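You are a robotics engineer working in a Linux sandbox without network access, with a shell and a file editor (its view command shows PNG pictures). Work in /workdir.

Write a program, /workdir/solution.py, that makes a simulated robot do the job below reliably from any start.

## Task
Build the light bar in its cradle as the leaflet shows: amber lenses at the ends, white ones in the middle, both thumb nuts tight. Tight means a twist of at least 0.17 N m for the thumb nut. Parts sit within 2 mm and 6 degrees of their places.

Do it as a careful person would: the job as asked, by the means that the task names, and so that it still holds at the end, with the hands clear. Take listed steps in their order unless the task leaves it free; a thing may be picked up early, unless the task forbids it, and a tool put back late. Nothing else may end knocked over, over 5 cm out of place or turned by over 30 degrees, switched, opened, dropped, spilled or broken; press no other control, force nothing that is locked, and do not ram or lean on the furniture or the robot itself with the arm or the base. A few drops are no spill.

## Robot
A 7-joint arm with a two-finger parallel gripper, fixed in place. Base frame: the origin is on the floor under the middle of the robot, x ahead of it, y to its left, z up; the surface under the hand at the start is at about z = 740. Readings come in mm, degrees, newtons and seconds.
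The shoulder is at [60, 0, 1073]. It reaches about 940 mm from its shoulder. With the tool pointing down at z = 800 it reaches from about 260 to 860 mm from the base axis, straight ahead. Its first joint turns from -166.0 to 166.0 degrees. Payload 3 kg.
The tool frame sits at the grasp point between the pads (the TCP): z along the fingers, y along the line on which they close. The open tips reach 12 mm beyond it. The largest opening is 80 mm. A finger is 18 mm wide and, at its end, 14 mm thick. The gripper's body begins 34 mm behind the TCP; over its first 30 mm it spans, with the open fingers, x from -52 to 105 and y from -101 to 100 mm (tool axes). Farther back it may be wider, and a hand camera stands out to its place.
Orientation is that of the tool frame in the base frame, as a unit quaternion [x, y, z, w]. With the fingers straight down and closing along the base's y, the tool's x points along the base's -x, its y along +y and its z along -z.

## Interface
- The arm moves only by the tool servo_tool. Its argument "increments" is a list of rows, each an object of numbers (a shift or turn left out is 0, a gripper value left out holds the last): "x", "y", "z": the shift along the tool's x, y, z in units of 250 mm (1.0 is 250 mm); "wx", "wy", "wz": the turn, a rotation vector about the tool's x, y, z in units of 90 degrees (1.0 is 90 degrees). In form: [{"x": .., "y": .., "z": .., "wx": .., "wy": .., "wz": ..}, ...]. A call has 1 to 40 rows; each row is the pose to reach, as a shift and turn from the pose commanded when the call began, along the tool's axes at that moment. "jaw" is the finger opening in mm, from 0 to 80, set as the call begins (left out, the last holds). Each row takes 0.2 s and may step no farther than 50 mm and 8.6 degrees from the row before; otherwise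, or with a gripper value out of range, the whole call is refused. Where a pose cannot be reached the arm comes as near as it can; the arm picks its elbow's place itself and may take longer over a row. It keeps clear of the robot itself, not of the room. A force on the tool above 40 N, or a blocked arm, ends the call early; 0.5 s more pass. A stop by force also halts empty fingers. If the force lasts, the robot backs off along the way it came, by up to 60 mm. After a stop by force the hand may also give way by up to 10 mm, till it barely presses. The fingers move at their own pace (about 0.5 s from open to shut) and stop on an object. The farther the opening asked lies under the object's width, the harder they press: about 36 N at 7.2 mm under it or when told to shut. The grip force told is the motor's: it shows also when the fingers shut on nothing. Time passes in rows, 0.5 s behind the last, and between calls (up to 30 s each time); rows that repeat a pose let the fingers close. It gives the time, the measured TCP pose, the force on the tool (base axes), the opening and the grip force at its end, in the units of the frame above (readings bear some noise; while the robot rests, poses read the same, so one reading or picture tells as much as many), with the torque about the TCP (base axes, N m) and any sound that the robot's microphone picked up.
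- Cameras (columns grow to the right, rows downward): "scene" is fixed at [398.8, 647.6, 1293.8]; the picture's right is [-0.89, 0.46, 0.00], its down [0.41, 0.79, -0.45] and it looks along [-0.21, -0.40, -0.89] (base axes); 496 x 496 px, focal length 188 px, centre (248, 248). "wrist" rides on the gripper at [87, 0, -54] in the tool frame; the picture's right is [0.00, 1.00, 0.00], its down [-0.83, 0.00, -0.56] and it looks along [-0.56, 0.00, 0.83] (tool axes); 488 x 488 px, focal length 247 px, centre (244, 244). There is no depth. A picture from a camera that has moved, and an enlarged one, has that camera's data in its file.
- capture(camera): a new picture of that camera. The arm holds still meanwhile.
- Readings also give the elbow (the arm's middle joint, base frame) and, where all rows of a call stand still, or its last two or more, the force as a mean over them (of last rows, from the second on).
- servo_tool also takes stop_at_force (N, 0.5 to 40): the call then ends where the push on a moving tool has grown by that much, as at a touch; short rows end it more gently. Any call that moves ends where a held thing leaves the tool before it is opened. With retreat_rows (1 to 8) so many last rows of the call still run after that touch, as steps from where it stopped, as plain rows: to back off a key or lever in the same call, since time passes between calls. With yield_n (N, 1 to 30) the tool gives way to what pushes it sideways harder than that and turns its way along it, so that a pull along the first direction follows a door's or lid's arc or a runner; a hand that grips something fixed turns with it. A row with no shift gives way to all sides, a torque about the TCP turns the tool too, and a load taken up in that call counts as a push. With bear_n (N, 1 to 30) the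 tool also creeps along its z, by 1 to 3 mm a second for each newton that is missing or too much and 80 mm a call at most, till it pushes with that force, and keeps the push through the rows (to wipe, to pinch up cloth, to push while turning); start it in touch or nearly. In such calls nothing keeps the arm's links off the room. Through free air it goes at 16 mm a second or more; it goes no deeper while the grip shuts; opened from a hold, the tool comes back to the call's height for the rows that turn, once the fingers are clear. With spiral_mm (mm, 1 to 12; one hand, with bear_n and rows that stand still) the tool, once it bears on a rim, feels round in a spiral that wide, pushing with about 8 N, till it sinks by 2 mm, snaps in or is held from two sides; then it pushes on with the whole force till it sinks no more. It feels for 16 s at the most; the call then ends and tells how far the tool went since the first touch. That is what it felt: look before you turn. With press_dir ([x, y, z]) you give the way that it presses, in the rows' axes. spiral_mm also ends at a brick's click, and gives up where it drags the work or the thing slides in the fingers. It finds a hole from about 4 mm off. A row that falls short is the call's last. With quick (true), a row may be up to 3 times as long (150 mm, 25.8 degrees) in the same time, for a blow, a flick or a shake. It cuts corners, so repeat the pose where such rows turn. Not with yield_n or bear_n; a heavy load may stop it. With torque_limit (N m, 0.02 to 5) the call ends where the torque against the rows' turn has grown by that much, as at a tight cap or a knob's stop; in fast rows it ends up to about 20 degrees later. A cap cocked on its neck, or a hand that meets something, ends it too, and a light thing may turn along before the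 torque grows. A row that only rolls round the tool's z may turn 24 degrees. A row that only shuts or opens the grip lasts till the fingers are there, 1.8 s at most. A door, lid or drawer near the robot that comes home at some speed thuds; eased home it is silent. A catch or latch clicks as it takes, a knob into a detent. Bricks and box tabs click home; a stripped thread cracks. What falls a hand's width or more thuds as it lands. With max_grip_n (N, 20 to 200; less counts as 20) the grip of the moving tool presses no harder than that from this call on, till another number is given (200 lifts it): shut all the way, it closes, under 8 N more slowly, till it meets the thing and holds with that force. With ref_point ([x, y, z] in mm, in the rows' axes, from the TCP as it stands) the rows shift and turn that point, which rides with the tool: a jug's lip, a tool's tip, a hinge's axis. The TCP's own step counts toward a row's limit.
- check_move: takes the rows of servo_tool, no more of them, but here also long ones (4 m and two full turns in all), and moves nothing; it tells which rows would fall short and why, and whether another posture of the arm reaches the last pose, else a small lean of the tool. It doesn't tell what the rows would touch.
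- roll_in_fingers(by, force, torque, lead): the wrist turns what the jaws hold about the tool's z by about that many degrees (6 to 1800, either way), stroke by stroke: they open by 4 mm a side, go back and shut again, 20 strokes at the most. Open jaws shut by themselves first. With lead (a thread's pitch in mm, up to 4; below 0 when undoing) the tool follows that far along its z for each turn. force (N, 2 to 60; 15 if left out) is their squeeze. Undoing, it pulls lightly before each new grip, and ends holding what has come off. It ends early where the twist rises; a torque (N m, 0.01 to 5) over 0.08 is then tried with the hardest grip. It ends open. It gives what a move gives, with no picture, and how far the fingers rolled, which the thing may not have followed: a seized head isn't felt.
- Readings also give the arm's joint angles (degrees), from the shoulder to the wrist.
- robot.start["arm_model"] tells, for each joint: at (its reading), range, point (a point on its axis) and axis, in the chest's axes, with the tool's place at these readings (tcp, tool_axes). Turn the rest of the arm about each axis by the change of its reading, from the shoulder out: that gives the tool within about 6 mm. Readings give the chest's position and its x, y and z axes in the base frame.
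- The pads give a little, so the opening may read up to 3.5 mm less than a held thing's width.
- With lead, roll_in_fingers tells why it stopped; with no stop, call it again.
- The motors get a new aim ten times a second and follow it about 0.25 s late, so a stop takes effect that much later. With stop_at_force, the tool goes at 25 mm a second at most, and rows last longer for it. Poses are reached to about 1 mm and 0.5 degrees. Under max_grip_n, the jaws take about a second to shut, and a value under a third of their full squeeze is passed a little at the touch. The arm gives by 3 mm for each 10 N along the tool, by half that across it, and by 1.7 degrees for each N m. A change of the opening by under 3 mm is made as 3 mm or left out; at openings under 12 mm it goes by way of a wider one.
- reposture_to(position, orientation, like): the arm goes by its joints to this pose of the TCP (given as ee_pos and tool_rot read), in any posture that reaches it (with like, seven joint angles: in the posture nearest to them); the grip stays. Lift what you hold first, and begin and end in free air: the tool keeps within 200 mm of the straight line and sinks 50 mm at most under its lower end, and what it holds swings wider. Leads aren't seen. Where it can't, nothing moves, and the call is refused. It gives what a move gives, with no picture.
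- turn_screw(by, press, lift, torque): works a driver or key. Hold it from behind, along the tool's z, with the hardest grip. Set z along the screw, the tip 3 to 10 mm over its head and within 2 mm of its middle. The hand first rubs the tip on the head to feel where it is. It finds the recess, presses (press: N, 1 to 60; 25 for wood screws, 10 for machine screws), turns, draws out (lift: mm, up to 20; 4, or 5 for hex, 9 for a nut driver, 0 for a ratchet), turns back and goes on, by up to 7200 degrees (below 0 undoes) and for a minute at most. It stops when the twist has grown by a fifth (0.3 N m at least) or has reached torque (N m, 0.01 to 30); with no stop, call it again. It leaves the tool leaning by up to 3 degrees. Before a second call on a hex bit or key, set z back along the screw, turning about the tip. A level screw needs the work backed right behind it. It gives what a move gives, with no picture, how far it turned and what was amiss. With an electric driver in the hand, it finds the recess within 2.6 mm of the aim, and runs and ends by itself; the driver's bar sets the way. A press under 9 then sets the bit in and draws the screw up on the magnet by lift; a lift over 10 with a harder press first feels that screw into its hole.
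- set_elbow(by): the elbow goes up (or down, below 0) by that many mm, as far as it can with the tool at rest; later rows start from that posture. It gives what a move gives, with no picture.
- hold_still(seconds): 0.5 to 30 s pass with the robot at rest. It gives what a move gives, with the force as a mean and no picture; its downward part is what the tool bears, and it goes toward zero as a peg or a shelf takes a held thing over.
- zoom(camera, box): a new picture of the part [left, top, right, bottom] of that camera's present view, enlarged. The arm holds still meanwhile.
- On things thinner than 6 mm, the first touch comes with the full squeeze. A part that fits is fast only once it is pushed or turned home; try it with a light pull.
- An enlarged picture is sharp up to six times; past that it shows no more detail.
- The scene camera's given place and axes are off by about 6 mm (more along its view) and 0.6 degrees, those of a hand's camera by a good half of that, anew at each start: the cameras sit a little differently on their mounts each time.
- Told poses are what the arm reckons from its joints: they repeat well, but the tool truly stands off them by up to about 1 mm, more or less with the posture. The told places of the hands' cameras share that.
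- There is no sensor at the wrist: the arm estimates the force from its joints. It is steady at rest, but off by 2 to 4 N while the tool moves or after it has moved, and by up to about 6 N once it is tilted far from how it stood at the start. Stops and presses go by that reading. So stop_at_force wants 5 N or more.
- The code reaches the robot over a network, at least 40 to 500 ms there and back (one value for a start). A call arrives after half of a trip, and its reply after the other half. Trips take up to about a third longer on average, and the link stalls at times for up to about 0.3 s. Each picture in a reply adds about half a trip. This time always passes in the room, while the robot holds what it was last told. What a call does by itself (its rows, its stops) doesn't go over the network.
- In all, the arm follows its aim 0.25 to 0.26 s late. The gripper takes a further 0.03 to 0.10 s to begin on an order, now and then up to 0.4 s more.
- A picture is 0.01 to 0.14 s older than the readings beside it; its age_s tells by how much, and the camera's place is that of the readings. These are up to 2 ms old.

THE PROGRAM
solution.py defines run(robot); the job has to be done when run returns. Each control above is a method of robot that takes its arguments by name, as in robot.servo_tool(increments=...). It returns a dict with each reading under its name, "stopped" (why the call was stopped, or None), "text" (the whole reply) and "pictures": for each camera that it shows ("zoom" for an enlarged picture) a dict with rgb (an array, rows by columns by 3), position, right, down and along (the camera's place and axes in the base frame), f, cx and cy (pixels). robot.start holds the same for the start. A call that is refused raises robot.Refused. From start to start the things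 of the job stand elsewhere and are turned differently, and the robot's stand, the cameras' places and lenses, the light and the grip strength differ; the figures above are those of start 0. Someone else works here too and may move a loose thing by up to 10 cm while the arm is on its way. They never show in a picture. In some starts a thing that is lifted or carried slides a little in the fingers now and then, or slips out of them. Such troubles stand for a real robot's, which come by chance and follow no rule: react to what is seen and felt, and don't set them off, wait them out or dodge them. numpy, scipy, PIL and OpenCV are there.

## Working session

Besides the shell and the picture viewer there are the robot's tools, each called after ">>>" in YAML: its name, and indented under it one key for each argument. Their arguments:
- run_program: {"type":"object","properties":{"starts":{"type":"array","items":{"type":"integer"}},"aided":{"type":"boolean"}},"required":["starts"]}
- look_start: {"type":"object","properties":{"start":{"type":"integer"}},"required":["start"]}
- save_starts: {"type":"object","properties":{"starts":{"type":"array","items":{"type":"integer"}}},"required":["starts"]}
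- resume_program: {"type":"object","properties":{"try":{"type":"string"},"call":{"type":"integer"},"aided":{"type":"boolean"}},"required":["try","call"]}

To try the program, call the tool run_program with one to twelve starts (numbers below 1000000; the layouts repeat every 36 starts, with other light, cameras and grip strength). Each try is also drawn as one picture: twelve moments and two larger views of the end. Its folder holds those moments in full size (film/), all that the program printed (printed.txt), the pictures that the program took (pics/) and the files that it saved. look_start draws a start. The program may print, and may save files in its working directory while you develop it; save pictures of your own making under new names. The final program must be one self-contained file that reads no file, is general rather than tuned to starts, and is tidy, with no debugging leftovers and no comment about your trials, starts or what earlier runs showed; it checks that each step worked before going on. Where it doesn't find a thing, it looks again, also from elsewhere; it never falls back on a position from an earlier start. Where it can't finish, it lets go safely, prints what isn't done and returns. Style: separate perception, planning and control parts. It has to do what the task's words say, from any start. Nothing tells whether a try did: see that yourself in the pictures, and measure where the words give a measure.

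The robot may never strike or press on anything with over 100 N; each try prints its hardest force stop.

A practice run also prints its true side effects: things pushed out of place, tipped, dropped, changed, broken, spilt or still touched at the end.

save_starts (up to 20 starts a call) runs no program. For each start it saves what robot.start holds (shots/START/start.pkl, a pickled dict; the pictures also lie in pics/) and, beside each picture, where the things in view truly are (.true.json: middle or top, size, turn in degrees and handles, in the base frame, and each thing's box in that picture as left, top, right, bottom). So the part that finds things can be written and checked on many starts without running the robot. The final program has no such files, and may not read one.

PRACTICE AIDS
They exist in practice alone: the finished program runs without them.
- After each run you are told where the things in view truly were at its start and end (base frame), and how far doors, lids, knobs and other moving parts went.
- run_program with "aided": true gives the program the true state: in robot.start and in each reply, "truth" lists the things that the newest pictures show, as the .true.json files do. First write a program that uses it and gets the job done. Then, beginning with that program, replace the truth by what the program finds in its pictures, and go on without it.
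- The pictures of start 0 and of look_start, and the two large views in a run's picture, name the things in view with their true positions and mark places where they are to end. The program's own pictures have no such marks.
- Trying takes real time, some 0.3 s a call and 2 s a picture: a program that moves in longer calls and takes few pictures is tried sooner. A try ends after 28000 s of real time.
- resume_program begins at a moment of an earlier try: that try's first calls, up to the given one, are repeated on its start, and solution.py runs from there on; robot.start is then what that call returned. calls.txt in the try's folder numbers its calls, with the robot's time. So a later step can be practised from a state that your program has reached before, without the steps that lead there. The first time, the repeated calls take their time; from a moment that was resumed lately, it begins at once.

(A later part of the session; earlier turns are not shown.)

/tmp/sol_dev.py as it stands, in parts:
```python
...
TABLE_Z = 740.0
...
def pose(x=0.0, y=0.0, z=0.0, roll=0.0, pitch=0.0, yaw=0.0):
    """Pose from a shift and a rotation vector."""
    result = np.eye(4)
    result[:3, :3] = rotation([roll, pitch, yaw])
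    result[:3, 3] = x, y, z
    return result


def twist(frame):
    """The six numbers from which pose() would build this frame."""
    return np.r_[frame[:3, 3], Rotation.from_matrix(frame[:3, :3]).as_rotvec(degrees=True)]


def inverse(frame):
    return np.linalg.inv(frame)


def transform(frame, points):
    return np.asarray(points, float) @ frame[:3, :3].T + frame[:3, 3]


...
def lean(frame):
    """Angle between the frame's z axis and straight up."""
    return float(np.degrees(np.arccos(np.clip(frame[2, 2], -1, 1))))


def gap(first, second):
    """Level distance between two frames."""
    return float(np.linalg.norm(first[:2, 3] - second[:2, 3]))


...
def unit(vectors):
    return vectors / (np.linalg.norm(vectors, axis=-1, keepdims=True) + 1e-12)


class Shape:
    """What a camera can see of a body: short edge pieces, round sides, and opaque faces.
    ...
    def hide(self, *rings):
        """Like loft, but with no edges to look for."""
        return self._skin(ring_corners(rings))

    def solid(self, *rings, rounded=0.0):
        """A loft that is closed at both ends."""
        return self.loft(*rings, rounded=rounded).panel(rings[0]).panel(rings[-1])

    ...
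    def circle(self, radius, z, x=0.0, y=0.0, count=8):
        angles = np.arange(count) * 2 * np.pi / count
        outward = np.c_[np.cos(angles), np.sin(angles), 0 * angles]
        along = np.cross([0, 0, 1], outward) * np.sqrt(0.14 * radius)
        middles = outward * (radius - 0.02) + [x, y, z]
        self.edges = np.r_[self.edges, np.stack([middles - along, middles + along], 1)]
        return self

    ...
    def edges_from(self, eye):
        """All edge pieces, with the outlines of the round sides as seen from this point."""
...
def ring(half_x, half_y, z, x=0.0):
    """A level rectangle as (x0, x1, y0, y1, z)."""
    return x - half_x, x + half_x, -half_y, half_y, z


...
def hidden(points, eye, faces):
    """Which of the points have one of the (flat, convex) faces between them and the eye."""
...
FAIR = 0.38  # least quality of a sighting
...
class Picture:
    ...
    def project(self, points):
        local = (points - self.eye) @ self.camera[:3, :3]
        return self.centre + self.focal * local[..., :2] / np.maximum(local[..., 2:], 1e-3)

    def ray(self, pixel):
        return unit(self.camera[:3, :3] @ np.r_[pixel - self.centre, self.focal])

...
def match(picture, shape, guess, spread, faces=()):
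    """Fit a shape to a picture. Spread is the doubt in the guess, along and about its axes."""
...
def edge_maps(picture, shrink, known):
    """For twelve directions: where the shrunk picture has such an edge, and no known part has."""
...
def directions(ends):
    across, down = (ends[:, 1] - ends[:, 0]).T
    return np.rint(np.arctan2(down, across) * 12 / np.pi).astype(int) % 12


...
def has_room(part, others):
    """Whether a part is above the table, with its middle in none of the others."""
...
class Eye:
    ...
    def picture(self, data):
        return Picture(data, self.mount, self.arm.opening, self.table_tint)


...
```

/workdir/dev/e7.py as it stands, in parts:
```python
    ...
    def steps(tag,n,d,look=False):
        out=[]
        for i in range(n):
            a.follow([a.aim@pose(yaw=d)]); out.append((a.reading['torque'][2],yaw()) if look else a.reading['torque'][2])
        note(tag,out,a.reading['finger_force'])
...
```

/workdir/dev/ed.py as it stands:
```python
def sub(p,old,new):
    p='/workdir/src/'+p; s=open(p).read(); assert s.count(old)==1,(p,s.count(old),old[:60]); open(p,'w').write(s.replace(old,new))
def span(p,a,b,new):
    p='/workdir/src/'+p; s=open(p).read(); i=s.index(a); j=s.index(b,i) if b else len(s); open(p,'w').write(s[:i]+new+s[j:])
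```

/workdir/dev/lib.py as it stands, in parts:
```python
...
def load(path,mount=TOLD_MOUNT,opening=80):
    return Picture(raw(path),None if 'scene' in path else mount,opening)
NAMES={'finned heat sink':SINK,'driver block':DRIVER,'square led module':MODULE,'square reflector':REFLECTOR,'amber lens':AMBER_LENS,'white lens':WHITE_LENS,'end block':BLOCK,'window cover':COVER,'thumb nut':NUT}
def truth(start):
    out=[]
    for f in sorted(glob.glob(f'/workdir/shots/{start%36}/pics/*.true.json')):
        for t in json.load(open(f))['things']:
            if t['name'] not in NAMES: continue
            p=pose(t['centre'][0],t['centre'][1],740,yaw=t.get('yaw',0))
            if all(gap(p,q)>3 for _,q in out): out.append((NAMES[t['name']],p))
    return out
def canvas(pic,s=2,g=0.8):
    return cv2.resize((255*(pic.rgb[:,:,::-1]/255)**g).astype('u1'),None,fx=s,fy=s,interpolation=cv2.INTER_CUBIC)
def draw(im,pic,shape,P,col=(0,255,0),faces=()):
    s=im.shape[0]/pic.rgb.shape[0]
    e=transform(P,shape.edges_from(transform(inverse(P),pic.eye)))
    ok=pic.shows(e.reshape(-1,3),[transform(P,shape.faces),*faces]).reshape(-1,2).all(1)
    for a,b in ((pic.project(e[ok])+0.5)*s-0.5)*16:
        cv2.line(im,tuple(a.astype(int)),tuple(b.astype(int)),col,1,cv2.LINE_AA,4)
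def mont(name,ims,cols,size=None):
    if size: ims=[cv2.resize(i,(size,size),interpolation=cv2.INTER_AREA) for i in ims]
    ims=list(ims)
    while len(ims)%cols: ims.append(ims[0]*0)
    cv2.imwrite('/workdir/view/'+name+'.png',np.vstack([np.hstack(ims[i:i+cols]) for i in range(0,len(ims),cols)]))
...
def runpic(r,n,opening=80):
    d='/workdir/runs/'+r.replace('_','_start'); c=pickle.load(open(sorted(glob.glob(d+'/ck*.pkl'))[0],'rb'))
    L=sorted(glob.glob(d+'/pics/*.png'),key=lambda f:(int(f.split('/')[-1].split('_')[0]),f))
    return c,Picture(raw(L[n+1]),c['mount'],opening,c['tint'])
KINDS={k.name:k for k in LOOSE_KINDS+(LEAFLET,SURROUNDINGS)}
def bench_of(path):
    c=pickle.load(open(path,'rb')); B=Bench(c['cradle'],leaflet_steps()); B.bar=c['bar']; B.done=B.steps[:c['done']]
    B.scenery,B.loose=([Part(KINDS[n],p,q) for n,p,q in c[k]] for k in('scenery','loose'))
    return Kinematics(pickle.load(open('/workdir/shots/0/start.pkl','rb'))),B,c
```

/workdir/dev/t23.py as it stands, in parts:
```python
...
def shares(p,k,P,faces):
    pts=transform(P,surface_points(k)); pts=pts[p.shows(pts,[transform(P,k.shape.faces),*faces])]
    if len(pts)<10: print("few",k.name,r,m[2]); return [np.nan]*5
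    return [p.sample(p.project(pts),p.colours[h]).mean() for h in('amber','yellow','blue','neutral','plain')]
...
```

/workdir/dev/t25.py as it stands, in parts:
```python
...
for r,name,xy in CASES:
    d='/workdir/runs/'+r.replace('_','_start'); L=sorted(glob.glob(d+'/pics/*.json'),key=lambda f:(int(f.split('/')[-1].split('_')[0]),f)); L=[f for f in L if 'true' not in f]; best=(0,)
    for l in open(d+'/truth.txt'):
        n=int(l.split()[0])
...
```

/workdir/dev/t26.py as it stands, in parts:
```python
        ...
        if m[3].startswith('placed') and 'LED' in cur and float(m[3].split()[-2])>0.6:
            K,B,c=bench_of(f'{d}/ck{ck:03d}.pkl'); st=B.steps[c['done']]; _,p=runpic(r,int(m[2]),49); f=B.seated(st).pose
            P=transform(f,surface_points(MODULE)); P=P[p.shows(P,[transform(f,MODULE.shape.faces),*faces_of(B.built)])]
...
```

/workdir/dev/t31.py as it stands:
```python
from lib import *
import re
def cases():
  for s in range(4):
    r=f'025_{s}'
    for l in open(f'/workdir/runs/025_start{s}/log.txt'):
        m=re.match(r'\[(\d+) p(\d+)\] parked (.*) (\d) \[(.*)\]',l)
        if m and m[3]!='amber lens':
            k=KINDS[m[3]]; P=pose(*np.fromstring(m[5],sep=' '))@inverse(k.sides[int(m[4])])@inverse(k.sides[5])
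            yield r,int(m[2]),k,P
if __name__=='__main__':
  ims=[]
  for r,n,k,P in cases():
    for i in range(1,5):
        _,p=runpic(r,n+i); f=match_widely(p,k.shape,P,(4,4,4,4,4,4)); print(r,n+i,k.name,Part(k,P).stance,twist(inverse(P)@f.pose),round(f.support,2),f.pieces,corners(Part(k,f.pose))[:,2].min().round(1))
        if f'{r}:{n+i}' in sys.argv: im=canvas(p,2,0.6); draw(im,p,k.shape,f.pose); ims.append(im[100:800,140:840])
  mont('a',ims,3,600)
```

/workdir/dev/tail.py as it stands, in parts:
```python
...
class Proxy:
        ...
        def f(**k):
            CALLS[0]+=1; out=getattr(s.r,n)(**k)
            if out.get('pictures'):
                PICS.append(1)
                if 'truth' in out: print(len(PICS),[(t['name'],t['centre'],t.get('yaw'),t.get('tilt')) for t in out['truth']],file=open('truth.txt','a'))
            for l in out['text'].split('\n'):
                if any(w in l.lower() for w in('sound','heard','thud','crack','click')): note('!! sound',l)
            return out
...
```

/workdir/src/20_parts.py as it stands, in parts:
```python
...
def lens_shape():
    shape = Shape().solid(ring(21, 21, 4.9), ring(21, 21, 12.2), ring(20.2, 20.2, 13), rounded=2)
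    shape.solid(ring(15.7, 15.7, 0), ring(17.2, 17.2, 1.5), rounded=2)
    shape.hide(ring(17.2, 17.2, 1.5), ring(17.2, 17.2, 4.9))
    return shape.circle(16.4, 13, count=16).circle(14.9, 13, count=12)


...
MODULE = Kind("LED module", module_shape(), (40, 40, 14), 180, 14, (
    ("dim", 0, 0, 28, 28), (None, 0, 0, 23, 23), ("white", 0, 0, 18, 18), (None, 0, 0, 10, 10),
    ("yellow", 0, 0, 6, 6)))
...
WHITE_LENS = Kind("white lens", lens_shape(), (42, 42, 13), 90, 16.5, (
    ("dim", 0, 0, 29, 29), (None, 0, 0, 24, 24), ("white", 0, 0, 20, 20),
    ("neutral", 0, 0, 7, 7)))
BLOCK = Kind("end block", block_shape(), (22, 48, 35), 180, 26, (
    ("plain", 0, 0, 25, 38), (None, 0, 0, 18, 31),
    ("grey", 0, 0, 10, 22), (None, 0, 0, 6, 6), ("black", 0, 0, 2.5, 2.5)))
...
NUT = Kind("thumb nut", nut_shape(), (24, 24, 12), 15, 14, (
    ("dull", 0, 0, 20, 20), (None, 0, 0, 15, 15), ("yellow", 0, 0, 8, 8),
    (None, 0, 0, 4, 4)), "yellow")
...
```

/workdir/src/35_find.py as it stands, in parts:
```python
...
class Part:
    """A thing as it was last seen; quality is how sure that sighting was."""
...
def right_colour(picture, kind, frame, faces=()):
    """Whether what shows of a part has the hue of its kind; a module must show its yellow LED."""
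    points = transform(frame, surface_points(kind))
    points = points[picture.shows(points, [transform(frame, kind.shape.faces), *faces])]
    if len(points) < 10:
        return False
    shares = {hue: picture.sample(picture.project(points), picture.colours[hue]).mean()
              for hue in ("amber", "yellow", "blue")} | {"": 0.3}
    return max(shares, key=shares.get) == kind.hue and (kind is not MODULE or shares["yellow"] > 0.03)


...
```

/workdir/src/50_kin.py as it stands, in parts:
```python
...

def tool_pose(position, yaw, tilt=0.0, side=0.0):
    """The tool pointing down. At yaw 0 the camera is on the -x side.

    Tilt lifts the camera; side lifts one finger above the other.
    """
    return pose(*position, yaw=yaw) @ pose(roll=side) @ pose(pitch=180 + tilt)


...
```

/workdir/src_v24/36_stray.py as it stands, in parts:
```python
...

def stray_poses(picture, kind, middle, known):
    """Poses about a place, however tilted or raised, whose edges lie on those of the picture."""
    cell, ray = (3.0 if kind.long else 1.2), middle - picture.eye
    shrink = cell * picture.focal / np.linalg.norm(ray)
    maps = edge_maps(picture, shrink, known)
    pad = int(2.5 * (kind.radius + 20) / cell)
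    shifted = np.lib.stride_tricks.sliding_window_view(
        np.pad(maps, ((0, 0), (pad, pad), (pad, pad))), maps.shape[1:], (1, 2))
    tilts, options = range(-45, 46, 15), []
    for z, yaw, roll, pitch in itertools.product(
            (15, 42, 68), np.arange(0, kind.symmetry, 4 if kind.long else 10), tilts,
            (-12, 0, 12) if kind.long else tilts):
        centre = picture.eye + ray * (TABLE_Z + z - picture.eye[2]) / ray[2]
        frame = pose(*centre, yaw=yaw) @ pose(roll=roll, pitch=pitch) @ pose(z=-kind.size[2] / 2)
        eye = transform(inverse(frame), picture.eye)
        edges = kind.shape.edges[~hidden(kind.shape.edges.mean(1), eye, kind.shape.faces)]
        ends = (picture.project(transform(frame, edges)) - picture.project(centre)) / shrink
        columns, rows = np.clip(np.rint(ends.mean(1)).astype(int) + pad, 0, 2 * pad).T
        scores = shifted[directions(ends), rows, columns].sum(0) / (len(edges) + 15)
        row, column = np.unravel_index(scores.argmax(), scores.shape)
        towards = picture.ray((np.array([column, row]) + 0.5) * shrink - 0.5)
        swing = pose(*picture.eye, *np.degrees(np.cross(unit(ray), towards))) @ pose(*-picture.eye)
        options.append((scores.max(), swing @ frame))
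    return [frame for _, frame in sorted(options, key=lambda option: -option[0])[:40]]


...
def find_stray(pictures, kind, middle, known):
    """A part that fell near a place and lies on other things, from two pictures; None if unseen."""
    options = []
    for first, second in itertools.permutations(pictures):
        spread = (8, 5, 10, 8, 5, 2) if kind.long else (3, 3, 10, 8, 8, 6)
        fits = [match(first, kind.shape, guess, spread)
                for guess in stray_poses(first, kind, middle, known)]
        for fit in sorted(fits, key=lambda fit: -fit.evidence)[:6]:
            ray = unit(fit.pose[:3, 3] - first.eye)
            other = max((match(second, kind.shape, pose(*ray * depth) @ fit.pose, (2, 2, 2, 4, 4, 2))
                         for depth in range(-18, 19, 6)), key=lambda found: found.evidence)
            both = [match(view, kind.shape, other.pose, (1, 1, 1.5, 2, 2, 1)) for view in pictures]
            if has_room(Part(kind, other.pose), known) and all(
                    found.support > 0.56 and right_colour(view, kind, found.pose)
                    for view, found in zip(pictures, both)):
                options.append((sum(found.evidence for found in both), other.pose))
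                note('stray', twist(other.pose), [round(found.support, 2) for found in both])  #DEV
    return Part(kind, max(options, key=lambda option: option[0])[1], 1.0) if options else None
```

View /workdir/view/a.png

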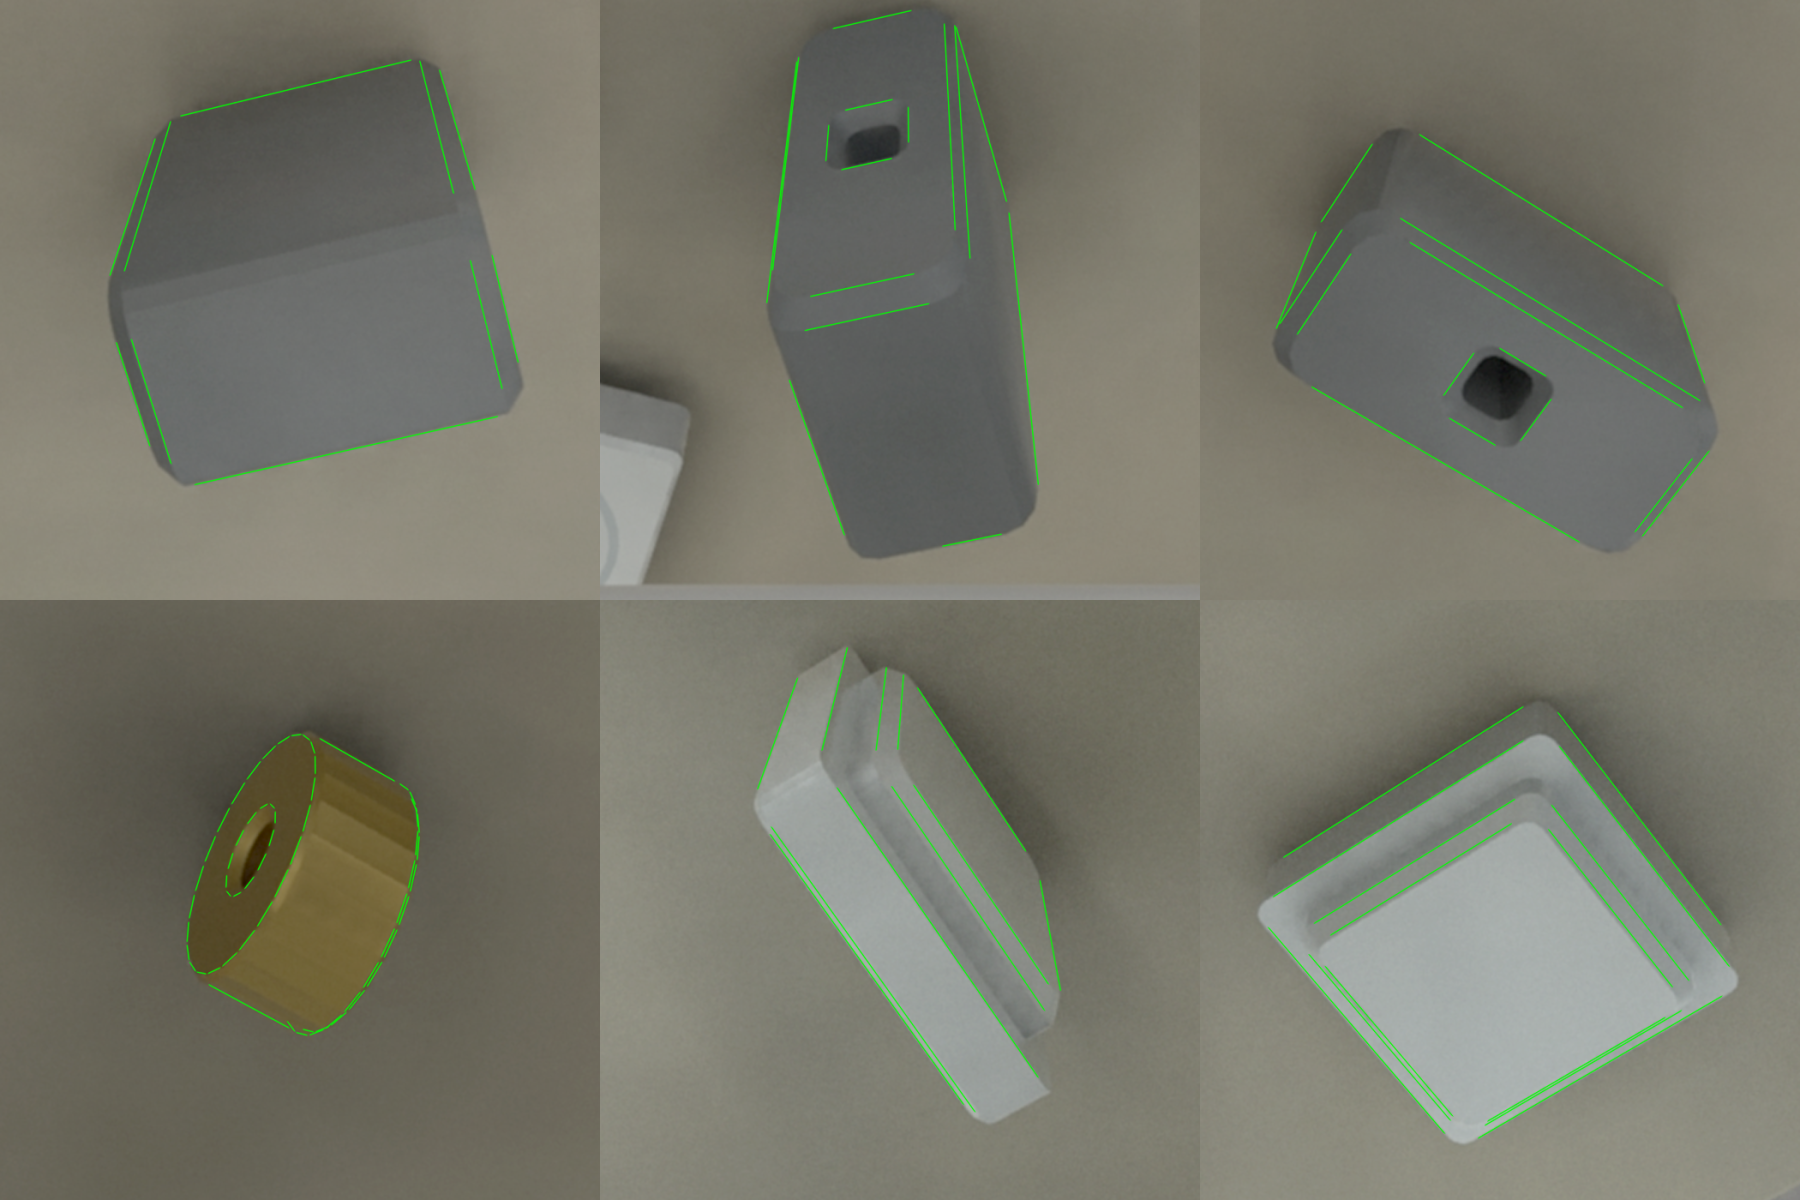

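```bash
cd /workdir/dev && cat > t32.py <<'E'
from lib import *
from t31 import cases
C=[(runpic(r,n+i)[1],P) for r,n,k,P in cases() if k is WHITE_LENS for i in range(1,5)]
for a,b,z in (15.7,17.2,1.5),(15.5,17,1.5),(15.5,17,2),(15.2,17.2,2),(15,17,2),(15.3,17,2),(15.7,17.2,2),(15.6,17.1,2.5),(15.2,16.7,1.5):
    shape = Shape().solid(ring(21, 21, 4.9), ring(21, 21, 12.2), ring(20.2, 20.2, 13), rounded=2)
    shape.solid(ring(a,a, 0), ring(b,b,z), rounded=2).hide(ring(b,b,z), ring(b,b, 4.9)).circle(16.4, 13, count=16).circle(14.9, 13, count=12)
    s=np.array([match(p,shape,P,(1,1,1,.5,.5,.5)).support for p,P in C]); print(a,b,z,s,s.mean().round(3))
E
python3 t32.py
cat > mkstray.py <<'E'
from lib import *
import re
out=[]
INV={v:k for k,v in NAMES.items()}
for d in sorted(glob.glob('/workdir/runs/02[0-3]*')):
    if not os.path.exists(d+'/truth.txt') or not glob.glob(d+'/ck*'): continue
    r=d.split('/')[-1].replace('_start','_')
    L=sorted([f for f in glob.glob(d+'/pics/*.json') if 'true' not in f],key=lambda f:(int(f.split('/')[-1].split('_')[0]),f)); J=[json.load(open(f)) for f in L]
    T={int(l.split()[0]):eval(l[l.index('['):]) for l in open(d+'/truth.txt')}
    cks=[(int(m[2]),int(m[1])) for m in (re.match(r'\[(\d+) p(\d+)\] == (?!end real)',l) for l in open(d+'/log.txt')) if m]
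    last=None
    for n in range(18,len(J)-2):
        a,b=J[n+1],J[n+2]
        if 'zoom' in L[n+1] and 'zoom' in L[n+2] and np.dot(a['right'],b['right'])<-0.99 and abs(a['position'][2]-b['position'][2])<2 and a['position'][2]>970 and abs(np.linalg.norm(np.subtract(a['position'],b['position']))-127)<6:
            ck=max(c for p,c in cks if p<=n); K,B,c=bench_of(f'{d}/ck{ck:03d}.pkl'); k=B.steps[c['done']].kind
            mid=(np.array(a['position'])+b['position'])/2; mid[2]=770; tt=T.get(n,[])+T.get(n+1,[])
            cand=[t for t in tt if t[0]==INV[k] and np.hypot(*(t[1][:2]-mid[:2]))<(100 if not k.long else 80) and all(gap(pose(*t[1]),p.pose)>4 or abs(t[1][2]-p.pose[2,3]-k.size[2]/2)>4 for p in B.built+B.loose if p.kind is k)]
            key=(ck,tuple(mid.round(-1)),cand[0][1] if cand else None)
            if any(o[0]==r and o[-1]==key for o in out): continue
            out.append((r,n,f'{d}/ck{ck:03d}.pkl',k.name,mid,cand[0] if cand else None,key))
out.append(('024_55',127,sorted(glob.glob('/workdir/runs/024_start55/ck*'))[-1],'end block',np.array([549,-292,770.]),('end block',[549,-278,751],-83,90),0))
pickle.dump(out,open('stray.pkl','wb')); print(len(out),sum(o[5] is None for o in out),sum(o[5] is not None and (o[5][3] or 0)>50 for o in out))
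E
python3 mkstray.py
```

```text
15.7 17.2 1.5 [0.62 0.64 0.78 0.71 0.59 0.51 0.65 0.68] 0.648
15.5 17 1.5 [0.62 0.7  0.78 0.77 0.72 0.69 0.68 0.74] 0.712
15.5 17 2 [0.63 0.78 0.78 0.88 0.71 0.71 0.79 0.82] 0.763
15.2 17.2 2 [0.62 0.83 0.78 0.85 0.69 0.64 0.7  0.78] 0.735
15 17 2 [0.61 0.76 0.78 0.71 0.58 0.58 0.66 0.69] 0.671
15.3 17 2 [0.62 0.81 0.78 0.89 0.76 0.75 0.77 0.85] 0.779
15.7 17.2 2 [0.64 0.76 0.78 0.81 0.64 0.59 0.67 0.73] 0.702
15.6 17.1 2.5 [0.62 0.68 0.78 0.77 0.65 0.6  0.72 0.75] 0.696
15.2 16.7 1.5 [0.6  0.71 0.78 0.72 0.68 0.61 0.63 0.69] 0.677
39 12 11
```

```bash
cd /workdir/dev && cat > /tmp/e.py <<'E'
from ed import *
sub('20_parts.py','''    shape.solid(ring(15.7, 15.7, 0), ring(17.2, 17.2, 1.5), rounded=2)
    shape.hide(ring(17.2, 17.2, 1.5), ring(17.2, 17.2, 4.9))''','''    shape.solid(ring(15.35, 15.35, 0), ring(17, 17, 2), rounded=2)
    shape.hide(ring(17, 17, 2), ring(17, 17, 4.9))''')
sub('36_stray.py','def stray_poses(','''def stray_turns(kind):
    """All ways in which a fallen part may be turned; a long one is taken to stay fairly level."""
    if kind.long:
        return [pose(yaw=yaw) @ pose(roll=roll, pitch=pitch) for yaw, roll, pitch in
                itertools.product(range(0, 180, 4), range(-45, 46, 15), (-12, 0, 12))]
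    return [pose(yaw=yaw) @ pose(pitch=tilt) @ pose(yaw=spin) for tilt in range(0, 181, 15)
            for yaw in np.linspace(0, 360, int(30 * np.sin(np.radians(tilt))) + 1, endpoint=False)
            for spin in range(0, kind.symmetry, 15)]


def stray_poses(''')
span('36_stray.py','    tilts, options = range','        ends = (picture.project(transform(frame, edges))','''    options = []
    for z, turn in itertools.product((15, 42, 68), stray_turns(kind)):
        centre = picture.eye + ray * (TABLE_Z + z - picture.eye[2]) / ray[2]
        frame = pose(*centre) @ turn @ pose(z=-kind.size[2] / 2)
        eye = transform(inverse(frame), picture.eye)
        edges = kind.shape.edges_from(eye)
        edges = edges[~hidden(edges.mean(1), eye, kind.shape.faces)]
''')
E
PYTHONPATH=. python3 /tmp/e.py; cat > t33.py <<'E'
from lib import *
from t31 import cases
import multiprocessing
cv2.setNumThreads(1)
C=pickle.load(open('stray.pkl','rb'))
for r,n,k,P in cases():
    if lean(P)>5: c=transform(P,(0,0,k.size[2]/2)); C.append((r,n+1,glob.glob('/workdir/runs/'+r.replace('_','_start')+'/ck*')[0],k.name,np.r_[c[:2],770],(0,c,0,round(lean(P))),0))
def f(i):
    r,n,ck,name,mid,t,_=C[i]; K,B,c=bench_of(ck); k=KINDS[name]; P=[runpic(r,m)[1] for m in (n,n+1)]; N=[]; sol_dev.note=lambda *a:N.append(a); t0=time.time()
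    p=find_stray(P,k,mid,B.built+[q for q in B.loose if q.quality>FAIR and not(t and gap(q.pose,pose(*t[1]))<40)])
    s=f'{i} {r} {n} {name[:9]:9} true '+(f'z{t[1][2]-740:.0f} t{t[3]}' if t else '-')+f' {time.time()-t0:.0f}s '
    if p is None: return s+('MISS' if t else 'ok none')
    c=transform(p.pose,(0,0,k.size[2]/2)); sup=[np.array(a[2]) for a in N if a[0]=='stray' and np.allclose(a[1],twist(p.pose))][:1]
    good=t and np.linalg.norm(c-t[1])<4 and (abs(lean(p.pose)-t[3])<8 or k in(BLOCK,NUT) and abs(180-lean(p.pose)-t[3])<8)
    return s+('ok ' if good else 'BAD ')+f'{c-(t[1] if t else 0)} lean {lean(p.pose):.0f} {sup}'
if __name__=='__main__':
  with multiprocessing.Pool(2) as pool:
    for s in pool.imap(f,[int(a) for a in sys.argv[1:]] or range(len(C))): print(s,flush=True)
E
OMP_NUM_THREADS=1 timeout 570 python3 t33.py
```

```text
0 022_34 81 amber len true z20 t130 10s ok [-0.73 -0.49 -0.17] lean 130 [array([0.84, 0.81])]
1 022_34 168 amber len true - 11s ok none
2 022_34 170 amber len true - 9s ok none
3 022_34 172 amber len true z20 t130 9s ok [-0.89 -0.39  0.22] lean 130 [array([0.81, 0.79])]
4 023_14 98 end block true - 23s ok none
5 023_14 169 end block true - 20s ok none
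6 023_14 171 end block true - 19s ok none
7 023_14 346 end block true - 24s ok none
8 023_18 33 LED modul true z21 t34 11s ok [-1.1  -0.27  0.35] lean 34 [array([0.92, 0.94])]
9 023_18 54 LED modul true z7 t0 12s ok [-0.27 -0.04 -0.04] lean 3 [array([0.61, 0.65])]
10 023_18 68 LED modul true z7 t0 13s BAD [80.01 39.84 33.5 ] lean 13 [array([0.86, 0.9 ])]
11 023_18 84 LED modul true z38 t173 11s MISS
12 023_19 59 LED modul true z8 t175 12s MISS
13 023_19 123 LED modul true z8 t175 12s MISS
14 023_19 137 LED modul true z39 t171 12s MISS
15 023_19 159 LED modul true z39 t165 12s MISS
16 023_23 98 window co true z84 t0 9s ok [ 0.22 -0.17 -0.08] lean 0 [array([0.88, 0.86])]
17 023_23 114 thumb nut true z74 t0 4s ok [ 0.06 -0.73  1.99] lean 178 [array([0.71, 0.65])]
18 023_23 130 thumb nut true - 4s ok none
19 023_24 79 reflector true z21 t90 8s BAD [134.74  48.66  12.46] lean 110 [array([0.72, 0.9 ])]
20 023_24 106 white len true z10 t15 10s BAD [ 37.3  -46.84  54.85] lean 1 [array([0.77, 0.78])]
21 023_26 127 reflector true z8 t180 7s BAD [154.    33.21  20.55] lean 97 [array([0.77, 0.76])]
22 023_26 129 reflector true - 8s BAD [298.2  475.47 767.23] lean 76 [array([0.82, 0.78])]
23 023_26 131 reflector true - 7s BAD [370.41 379.92 772.54] lean 82 [array([0.64, 0.92])]
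24 023_28 97 window co true z66 t23 10s ok [-0.02  0.46 -0.14] lean 22 [array([0.89, 0.86])]
25 023_29 95 window co true z65 t21 9s ok [-0.62 -0.49 -0.94] lean 20 [array([0.86, 0.82])]
26 023_31 40 LED modul true z42 t15 13s ok [-0.55 -1.08  0.52] lean 15 [array([0.86, 0.84])]
27 023_31 56 LED modul true z41 t10 12s MISS
28 023_31 113 white len true z62 t0 8s ok [ 0.04 -0.3   0.71] lean 1 [array([0.78, 0.75])]
29 023_31 126 white len true z63 t0 9s ok [-0.71 -0.42  0.37] lean 0 [array([0.82, 0.73])]
30 023_31 144 amber len true z15 t152 8s ok [-0.33 -0.03  1.06] lean 152 [array([0.76, 0.87])]
31 023_32 69 reflector true z8 t0 9s ok [ 0.83 -0.71  3.01] lean 2 [array([0.6, 0.6])]
32 023_32 90 white len true z62 t0 9s BAD [66.97 65.21  0.52] lean 106 [array([0.73, 0.72])]
33 023_33 26 heat sink true z54 t0 37s BAD [ -0.19  -0.1  -22.93] lean 0 [array([0.88, 0.9 ])]
34 023_33 148 amber len true z15 t38 9s ok [-0.09  0.35  0.32] lean 38 [array([0.79, 0.75])]
35 023_33 167 end block true - 20s ok none
36 023_33 202 end block true - 20s ok none
37 023_33 266 end block true - 24s BAD [ 365.14 -302.48  769.85] lean 98 [array([0.6 , 0.61])]
38 024_55 127 end block true z11 t90 20s MISS
39 025_0 21 end block true z24 t90 17s ok [-0.12 -0.64  0.93] lean 90 [array([0.61, 0.62])]
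40 025_0 27 end block true z18 t180 17s ok [0.1  0.59 0.47] lean 0 [array([0.66, 0.75])]
41 025_0 40 thumb nut true z12 t90 5s ok [-1.01  0.06  0.41] lean 90 [array([0.71, 0.65])]
42 025_1 21 white len true z21 t90 7s ok [0.22 0.14 0.16] lean 90 [array([0.63, 0.81])]
43 025_1 27 white len true z6 t180 7s ok [0.37 0.84 0.7 ] lean 180 [array([0.77, 0.75])]
44 025_1 34 driver bl true z22 t90 10s ok [-0.46  0.48  0.37] lean 90 [array([0.75, 0.79])]
45 025_1 40 driver bl true z13 t180 9s ok [0.18 0.51 0.11] lean 180 [array([0.94, 0.92])]
46 025_2 21 LED modul true z20 t90 8s MISS
47 025_2 27 LED modul true z7 t180 8s MISS
48 025_2 34 reflector true z21 t90 6s BAD [ 3.29 -6.09  3.59] lean 87 [array([0.68, 0.71])]
49 025_3 34 end block true z24 t90 17s ok [-0.16  0.1   1.04] lean 90 [array([0.7 , 0.67])]
50 025_3 40 end block true z18 t180 17s ok [-0.12 -0.05  0.49] lean 0 [array([0.81, 0.67])]
```

```bash
cd /workdir/dev && cat > /tmp/e.py <<'E'
from ed import *
sub('35_find.py','''    return max(shares, key=shares.get) == kind.hue and (kind is not MODULE or shares["yellow"] > 0.03)
''','''    if kind is MODULE and unit(picture.eye - frame[:3, 3]) @ frame[:3, 2] > 0.6:
        return 0.03 < shares["yellow"] < shares[""]
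    return max(shares, key=shares.get) == kind.hue
''')
sub('35_find.py','a module must show its yellow LED.','a module\'s top has a yellow LED.')
E
PYTHONPATH=. python3 /tmp/e.py; cat > t34.py <<'E'
from t33 import *
def nov(p,k,P,known,mid):
    shrink=1.2*p.focal/np.linalg.norm(mid-p.eye); M=edge_maps(p,shrink,known); eye=transform(inverse(P),p.eye); e=k.shape.edges_from(eye); e=e[~hidden(e.mean(1),eye,k.shape.faces)]
    ends=(p.project(transform(P,e))+.5)/shrink-.5; c,r=np.clip(np.rint(ends.mean(1)).astype(int),0,M.shape[1]-1).T; return M[directions(ends),r,c].mean()
def g(i):
    r,n,ck,name,mid,t,_=C[i]; K,B,c=bench_of(ck); kind=KINDS[name]; pictures=[runpic(r,m)[1] for m in (n,n+1)]; known=B.built+[q for q in B.loose if q.quality>FAIR and not(t and gap(q.pose,pose(*t[1]))<40)]; O=[]
    for first, second in itertools.permutations(pictures):
        fits = [match(first, kind.shape, guess, (3, 3, 10, 8, 8, 6)) for guess in stray_poses(first, kind, mid, known)]
        for fit in sorted(fits, key=lambda fit: -fit.evidence)[:6]:
            ray = unit(fit.pose[:3, 3] - first.eye)
            other = max((match(second, kind.shape, pose(*ray * depth) @ fit.pose, (2, 2, 2, 4, 4, 2)) for depth in range(-18, 19, 6)), key=lambda found: found.evidence)
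            both = [match(view, kind.shape, other.pose, (1, 1, 1.5, 2, 2, 1)) for view in pictures]; P=other.pose
            O.append((sum(f.evidence for f in both),f'  d={transform(P,(0,0,kind.size[2]/2))-(t[1] if t else 0)} lean {lean(P):.0f} {[(round(float(f.support),2),f.pieces) for f in both]} nov {np.array([nov(p,kind,P,known,mid) for p in pictures])} room {has_room(Part(kind,P),known)} col {[right_colour(p,kind,P) for p in pictures]}',P))
    O.sort(key=lambda o:-o[0]); U=[]
    for o in O:
        if all(gap(o[2],u[2])>3 for u in U): U.append(o)
    ims=[canvas(p,1) for p in pictures]
    for im,p in zip(ims,pictures): draw(im,p,kind.shape,U[0][2])
    return f'{i} {name} {t}\n'+'\n'.join(o[1] for o in U[:3]),ims
if __name__=='__main__':
  I=[]
  with multiprocessing.Pool(2) as pool:
    for s,ims in pool.imap(g,[int(a) for a in sys.argv[1:]]): print(s,flush=True); I+=ims
  mont('a',I,4,380)
E
OMP_NUM_THREADS=1 timeout 570 python3 t34.py 19 21 27 32 37 38 48 11
```

```text
19 reflector ('square reflector', [499.0, 39.0, 761.0], 70.0, 90)
  d=[134.74  48.66  12.46] lean 110 [(0.72, 32), (0.9, 30)] nov [-0.04  0.23] room True col [True, True]
  d=[79.22 31.85 74.56] lean 101 [(0.81, 32), (0.65, 36)] nov [0.04 0.05] room True col [True, True]
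  d=[66.2  68.14 16.4 ] lean 169 [(0.68, 36), (0.71, 34)] nov [ 0.01 -0.01] room False col [True, True]
21 reflector ('square reflector', [231.0, 372.0, 748.0], 136.0, 180)
  d=[154.    33.21  20.55] lean 97 [(0.77, 36), (0.76, 36)] nov [-0.08  0.03] room True col [True, True]
  d=[160.01  26.67  23.94] lean 97 [(0.76, 36), (0.76, 36)] nov [-0.1   0.22] room True col [True, True]
  d=[167.03   4.22   3.91] lean 80 [(0.8, 36), (0.7, 32)] nov [0.52 0.09] room False col [True, True]
27 LED module ('square led module', [362.0, 377.0, 781.0], 138.0, 10)
  d=[-22.18  32.19  23.24] lean 83 [(0.6, 49), (0.59, 51)] nov [-0.02  0.26] room True col [False, True]
  d=[-20.13  49.06   4.57] lean 80 [(0.61, 43), (0.66, 47)] nov [ 0.06 -0.02] room True col [True, True]
  d=[-40.85  74.83 -19.18] lean 85 [(0.67, 36), (0.63, 49)] nov [0.12 0.16] room True col [True, True]
32 white lens ('white lens', [575.0, 44.0, 802.0], 89.0, 0)
  d=[66.97 65.21  0.52] lean 106 [(0.73, 55), (0.72, 56)] nov [0.33 0.22] room True col [True, True]
  d=[ 0.64 -0.09  0.92] lean 2 [(0.65, 64), (0.65, 64)] nov [0.33 0.44] room True col [True, True]
  d=[ 70.94  41.36 -12.3 ] lean 106 [(0.61, 69), (0.72, 55)] nov [0.33 0.34] room True col [True, True]
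37 end block None
  d=[ 365.14 -302.48  769.85] lean 98 [(0.6, 49), (0.61, 49)] nov [ 0.02 -0.08] room True col [True, True]
  d=[ 360.66 -307.41  767.31] lean 98 [(0.58, 49), (0.62, 49)] nov [-0.02 -0.06] room False col [True, False]
  d=[ 323.83 -309.61  740.46] lean 82 [(0.6, 49), (0.55, 49)] nov [0.02 0.02] room False col [True, True]
38 end block ('end block', [549, -278, 751], -83, 90)
  d=[0.05 1.25 0.87] lean 90 [(0.5, 51), (0.58, 47)] nov [0.46 0.46] room True col [True, True]
  d=[0.09 1.32 0.36] lean 90 [(0.5, 51), (0.57, 47)] nov [0.46 0.46] room True col [True, True]
  d=[ 0.58  4.88 -5.35] lean 101 [(0.59, 49), (0.28, 47)] nov [0.51 0.27] room False col [True, True]
48 reflector (0, array([447.82, 370.74, 761.  ]), 0, 90)
  d=[ 3.29 -6.09  3.59] lean 87 [(0.68, 36), (0.71, 36)] nov [0.41 0.45] room True col [True, True]
  d=[ 3.68 -1.72 -3.89] lean 85 [(0.6, 36), (0.67, 36)] nov [0.37 0.42] room False col [True, True]
  d=[ 5.73 -5.04 -4.81] lean 87 [(0.55, 36), (0.71, 36)] nov [0.43 0.35] room False col [True, True]
11 LED module ('square led module', [317.0, 394.0, 778.0], 125.0, 173)
  d=[-1.32  0.89  0.8 ] lean 173 [(0.83, 43), (0.87, 38)] nov [0.48 0.4 ] room True col [True, True]
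  d=[ 16.51 -43.98   7.42] lean 99 [(0.66, 49), (0.72, 51)] nov [-0.01  0.08] room True col [True, True]
  d=[ 17.26 -38.46  34.86] lean 99 [(0.68, 47), (0.74, 42)] nov [0.03 0.04] room True col [True, False]
```

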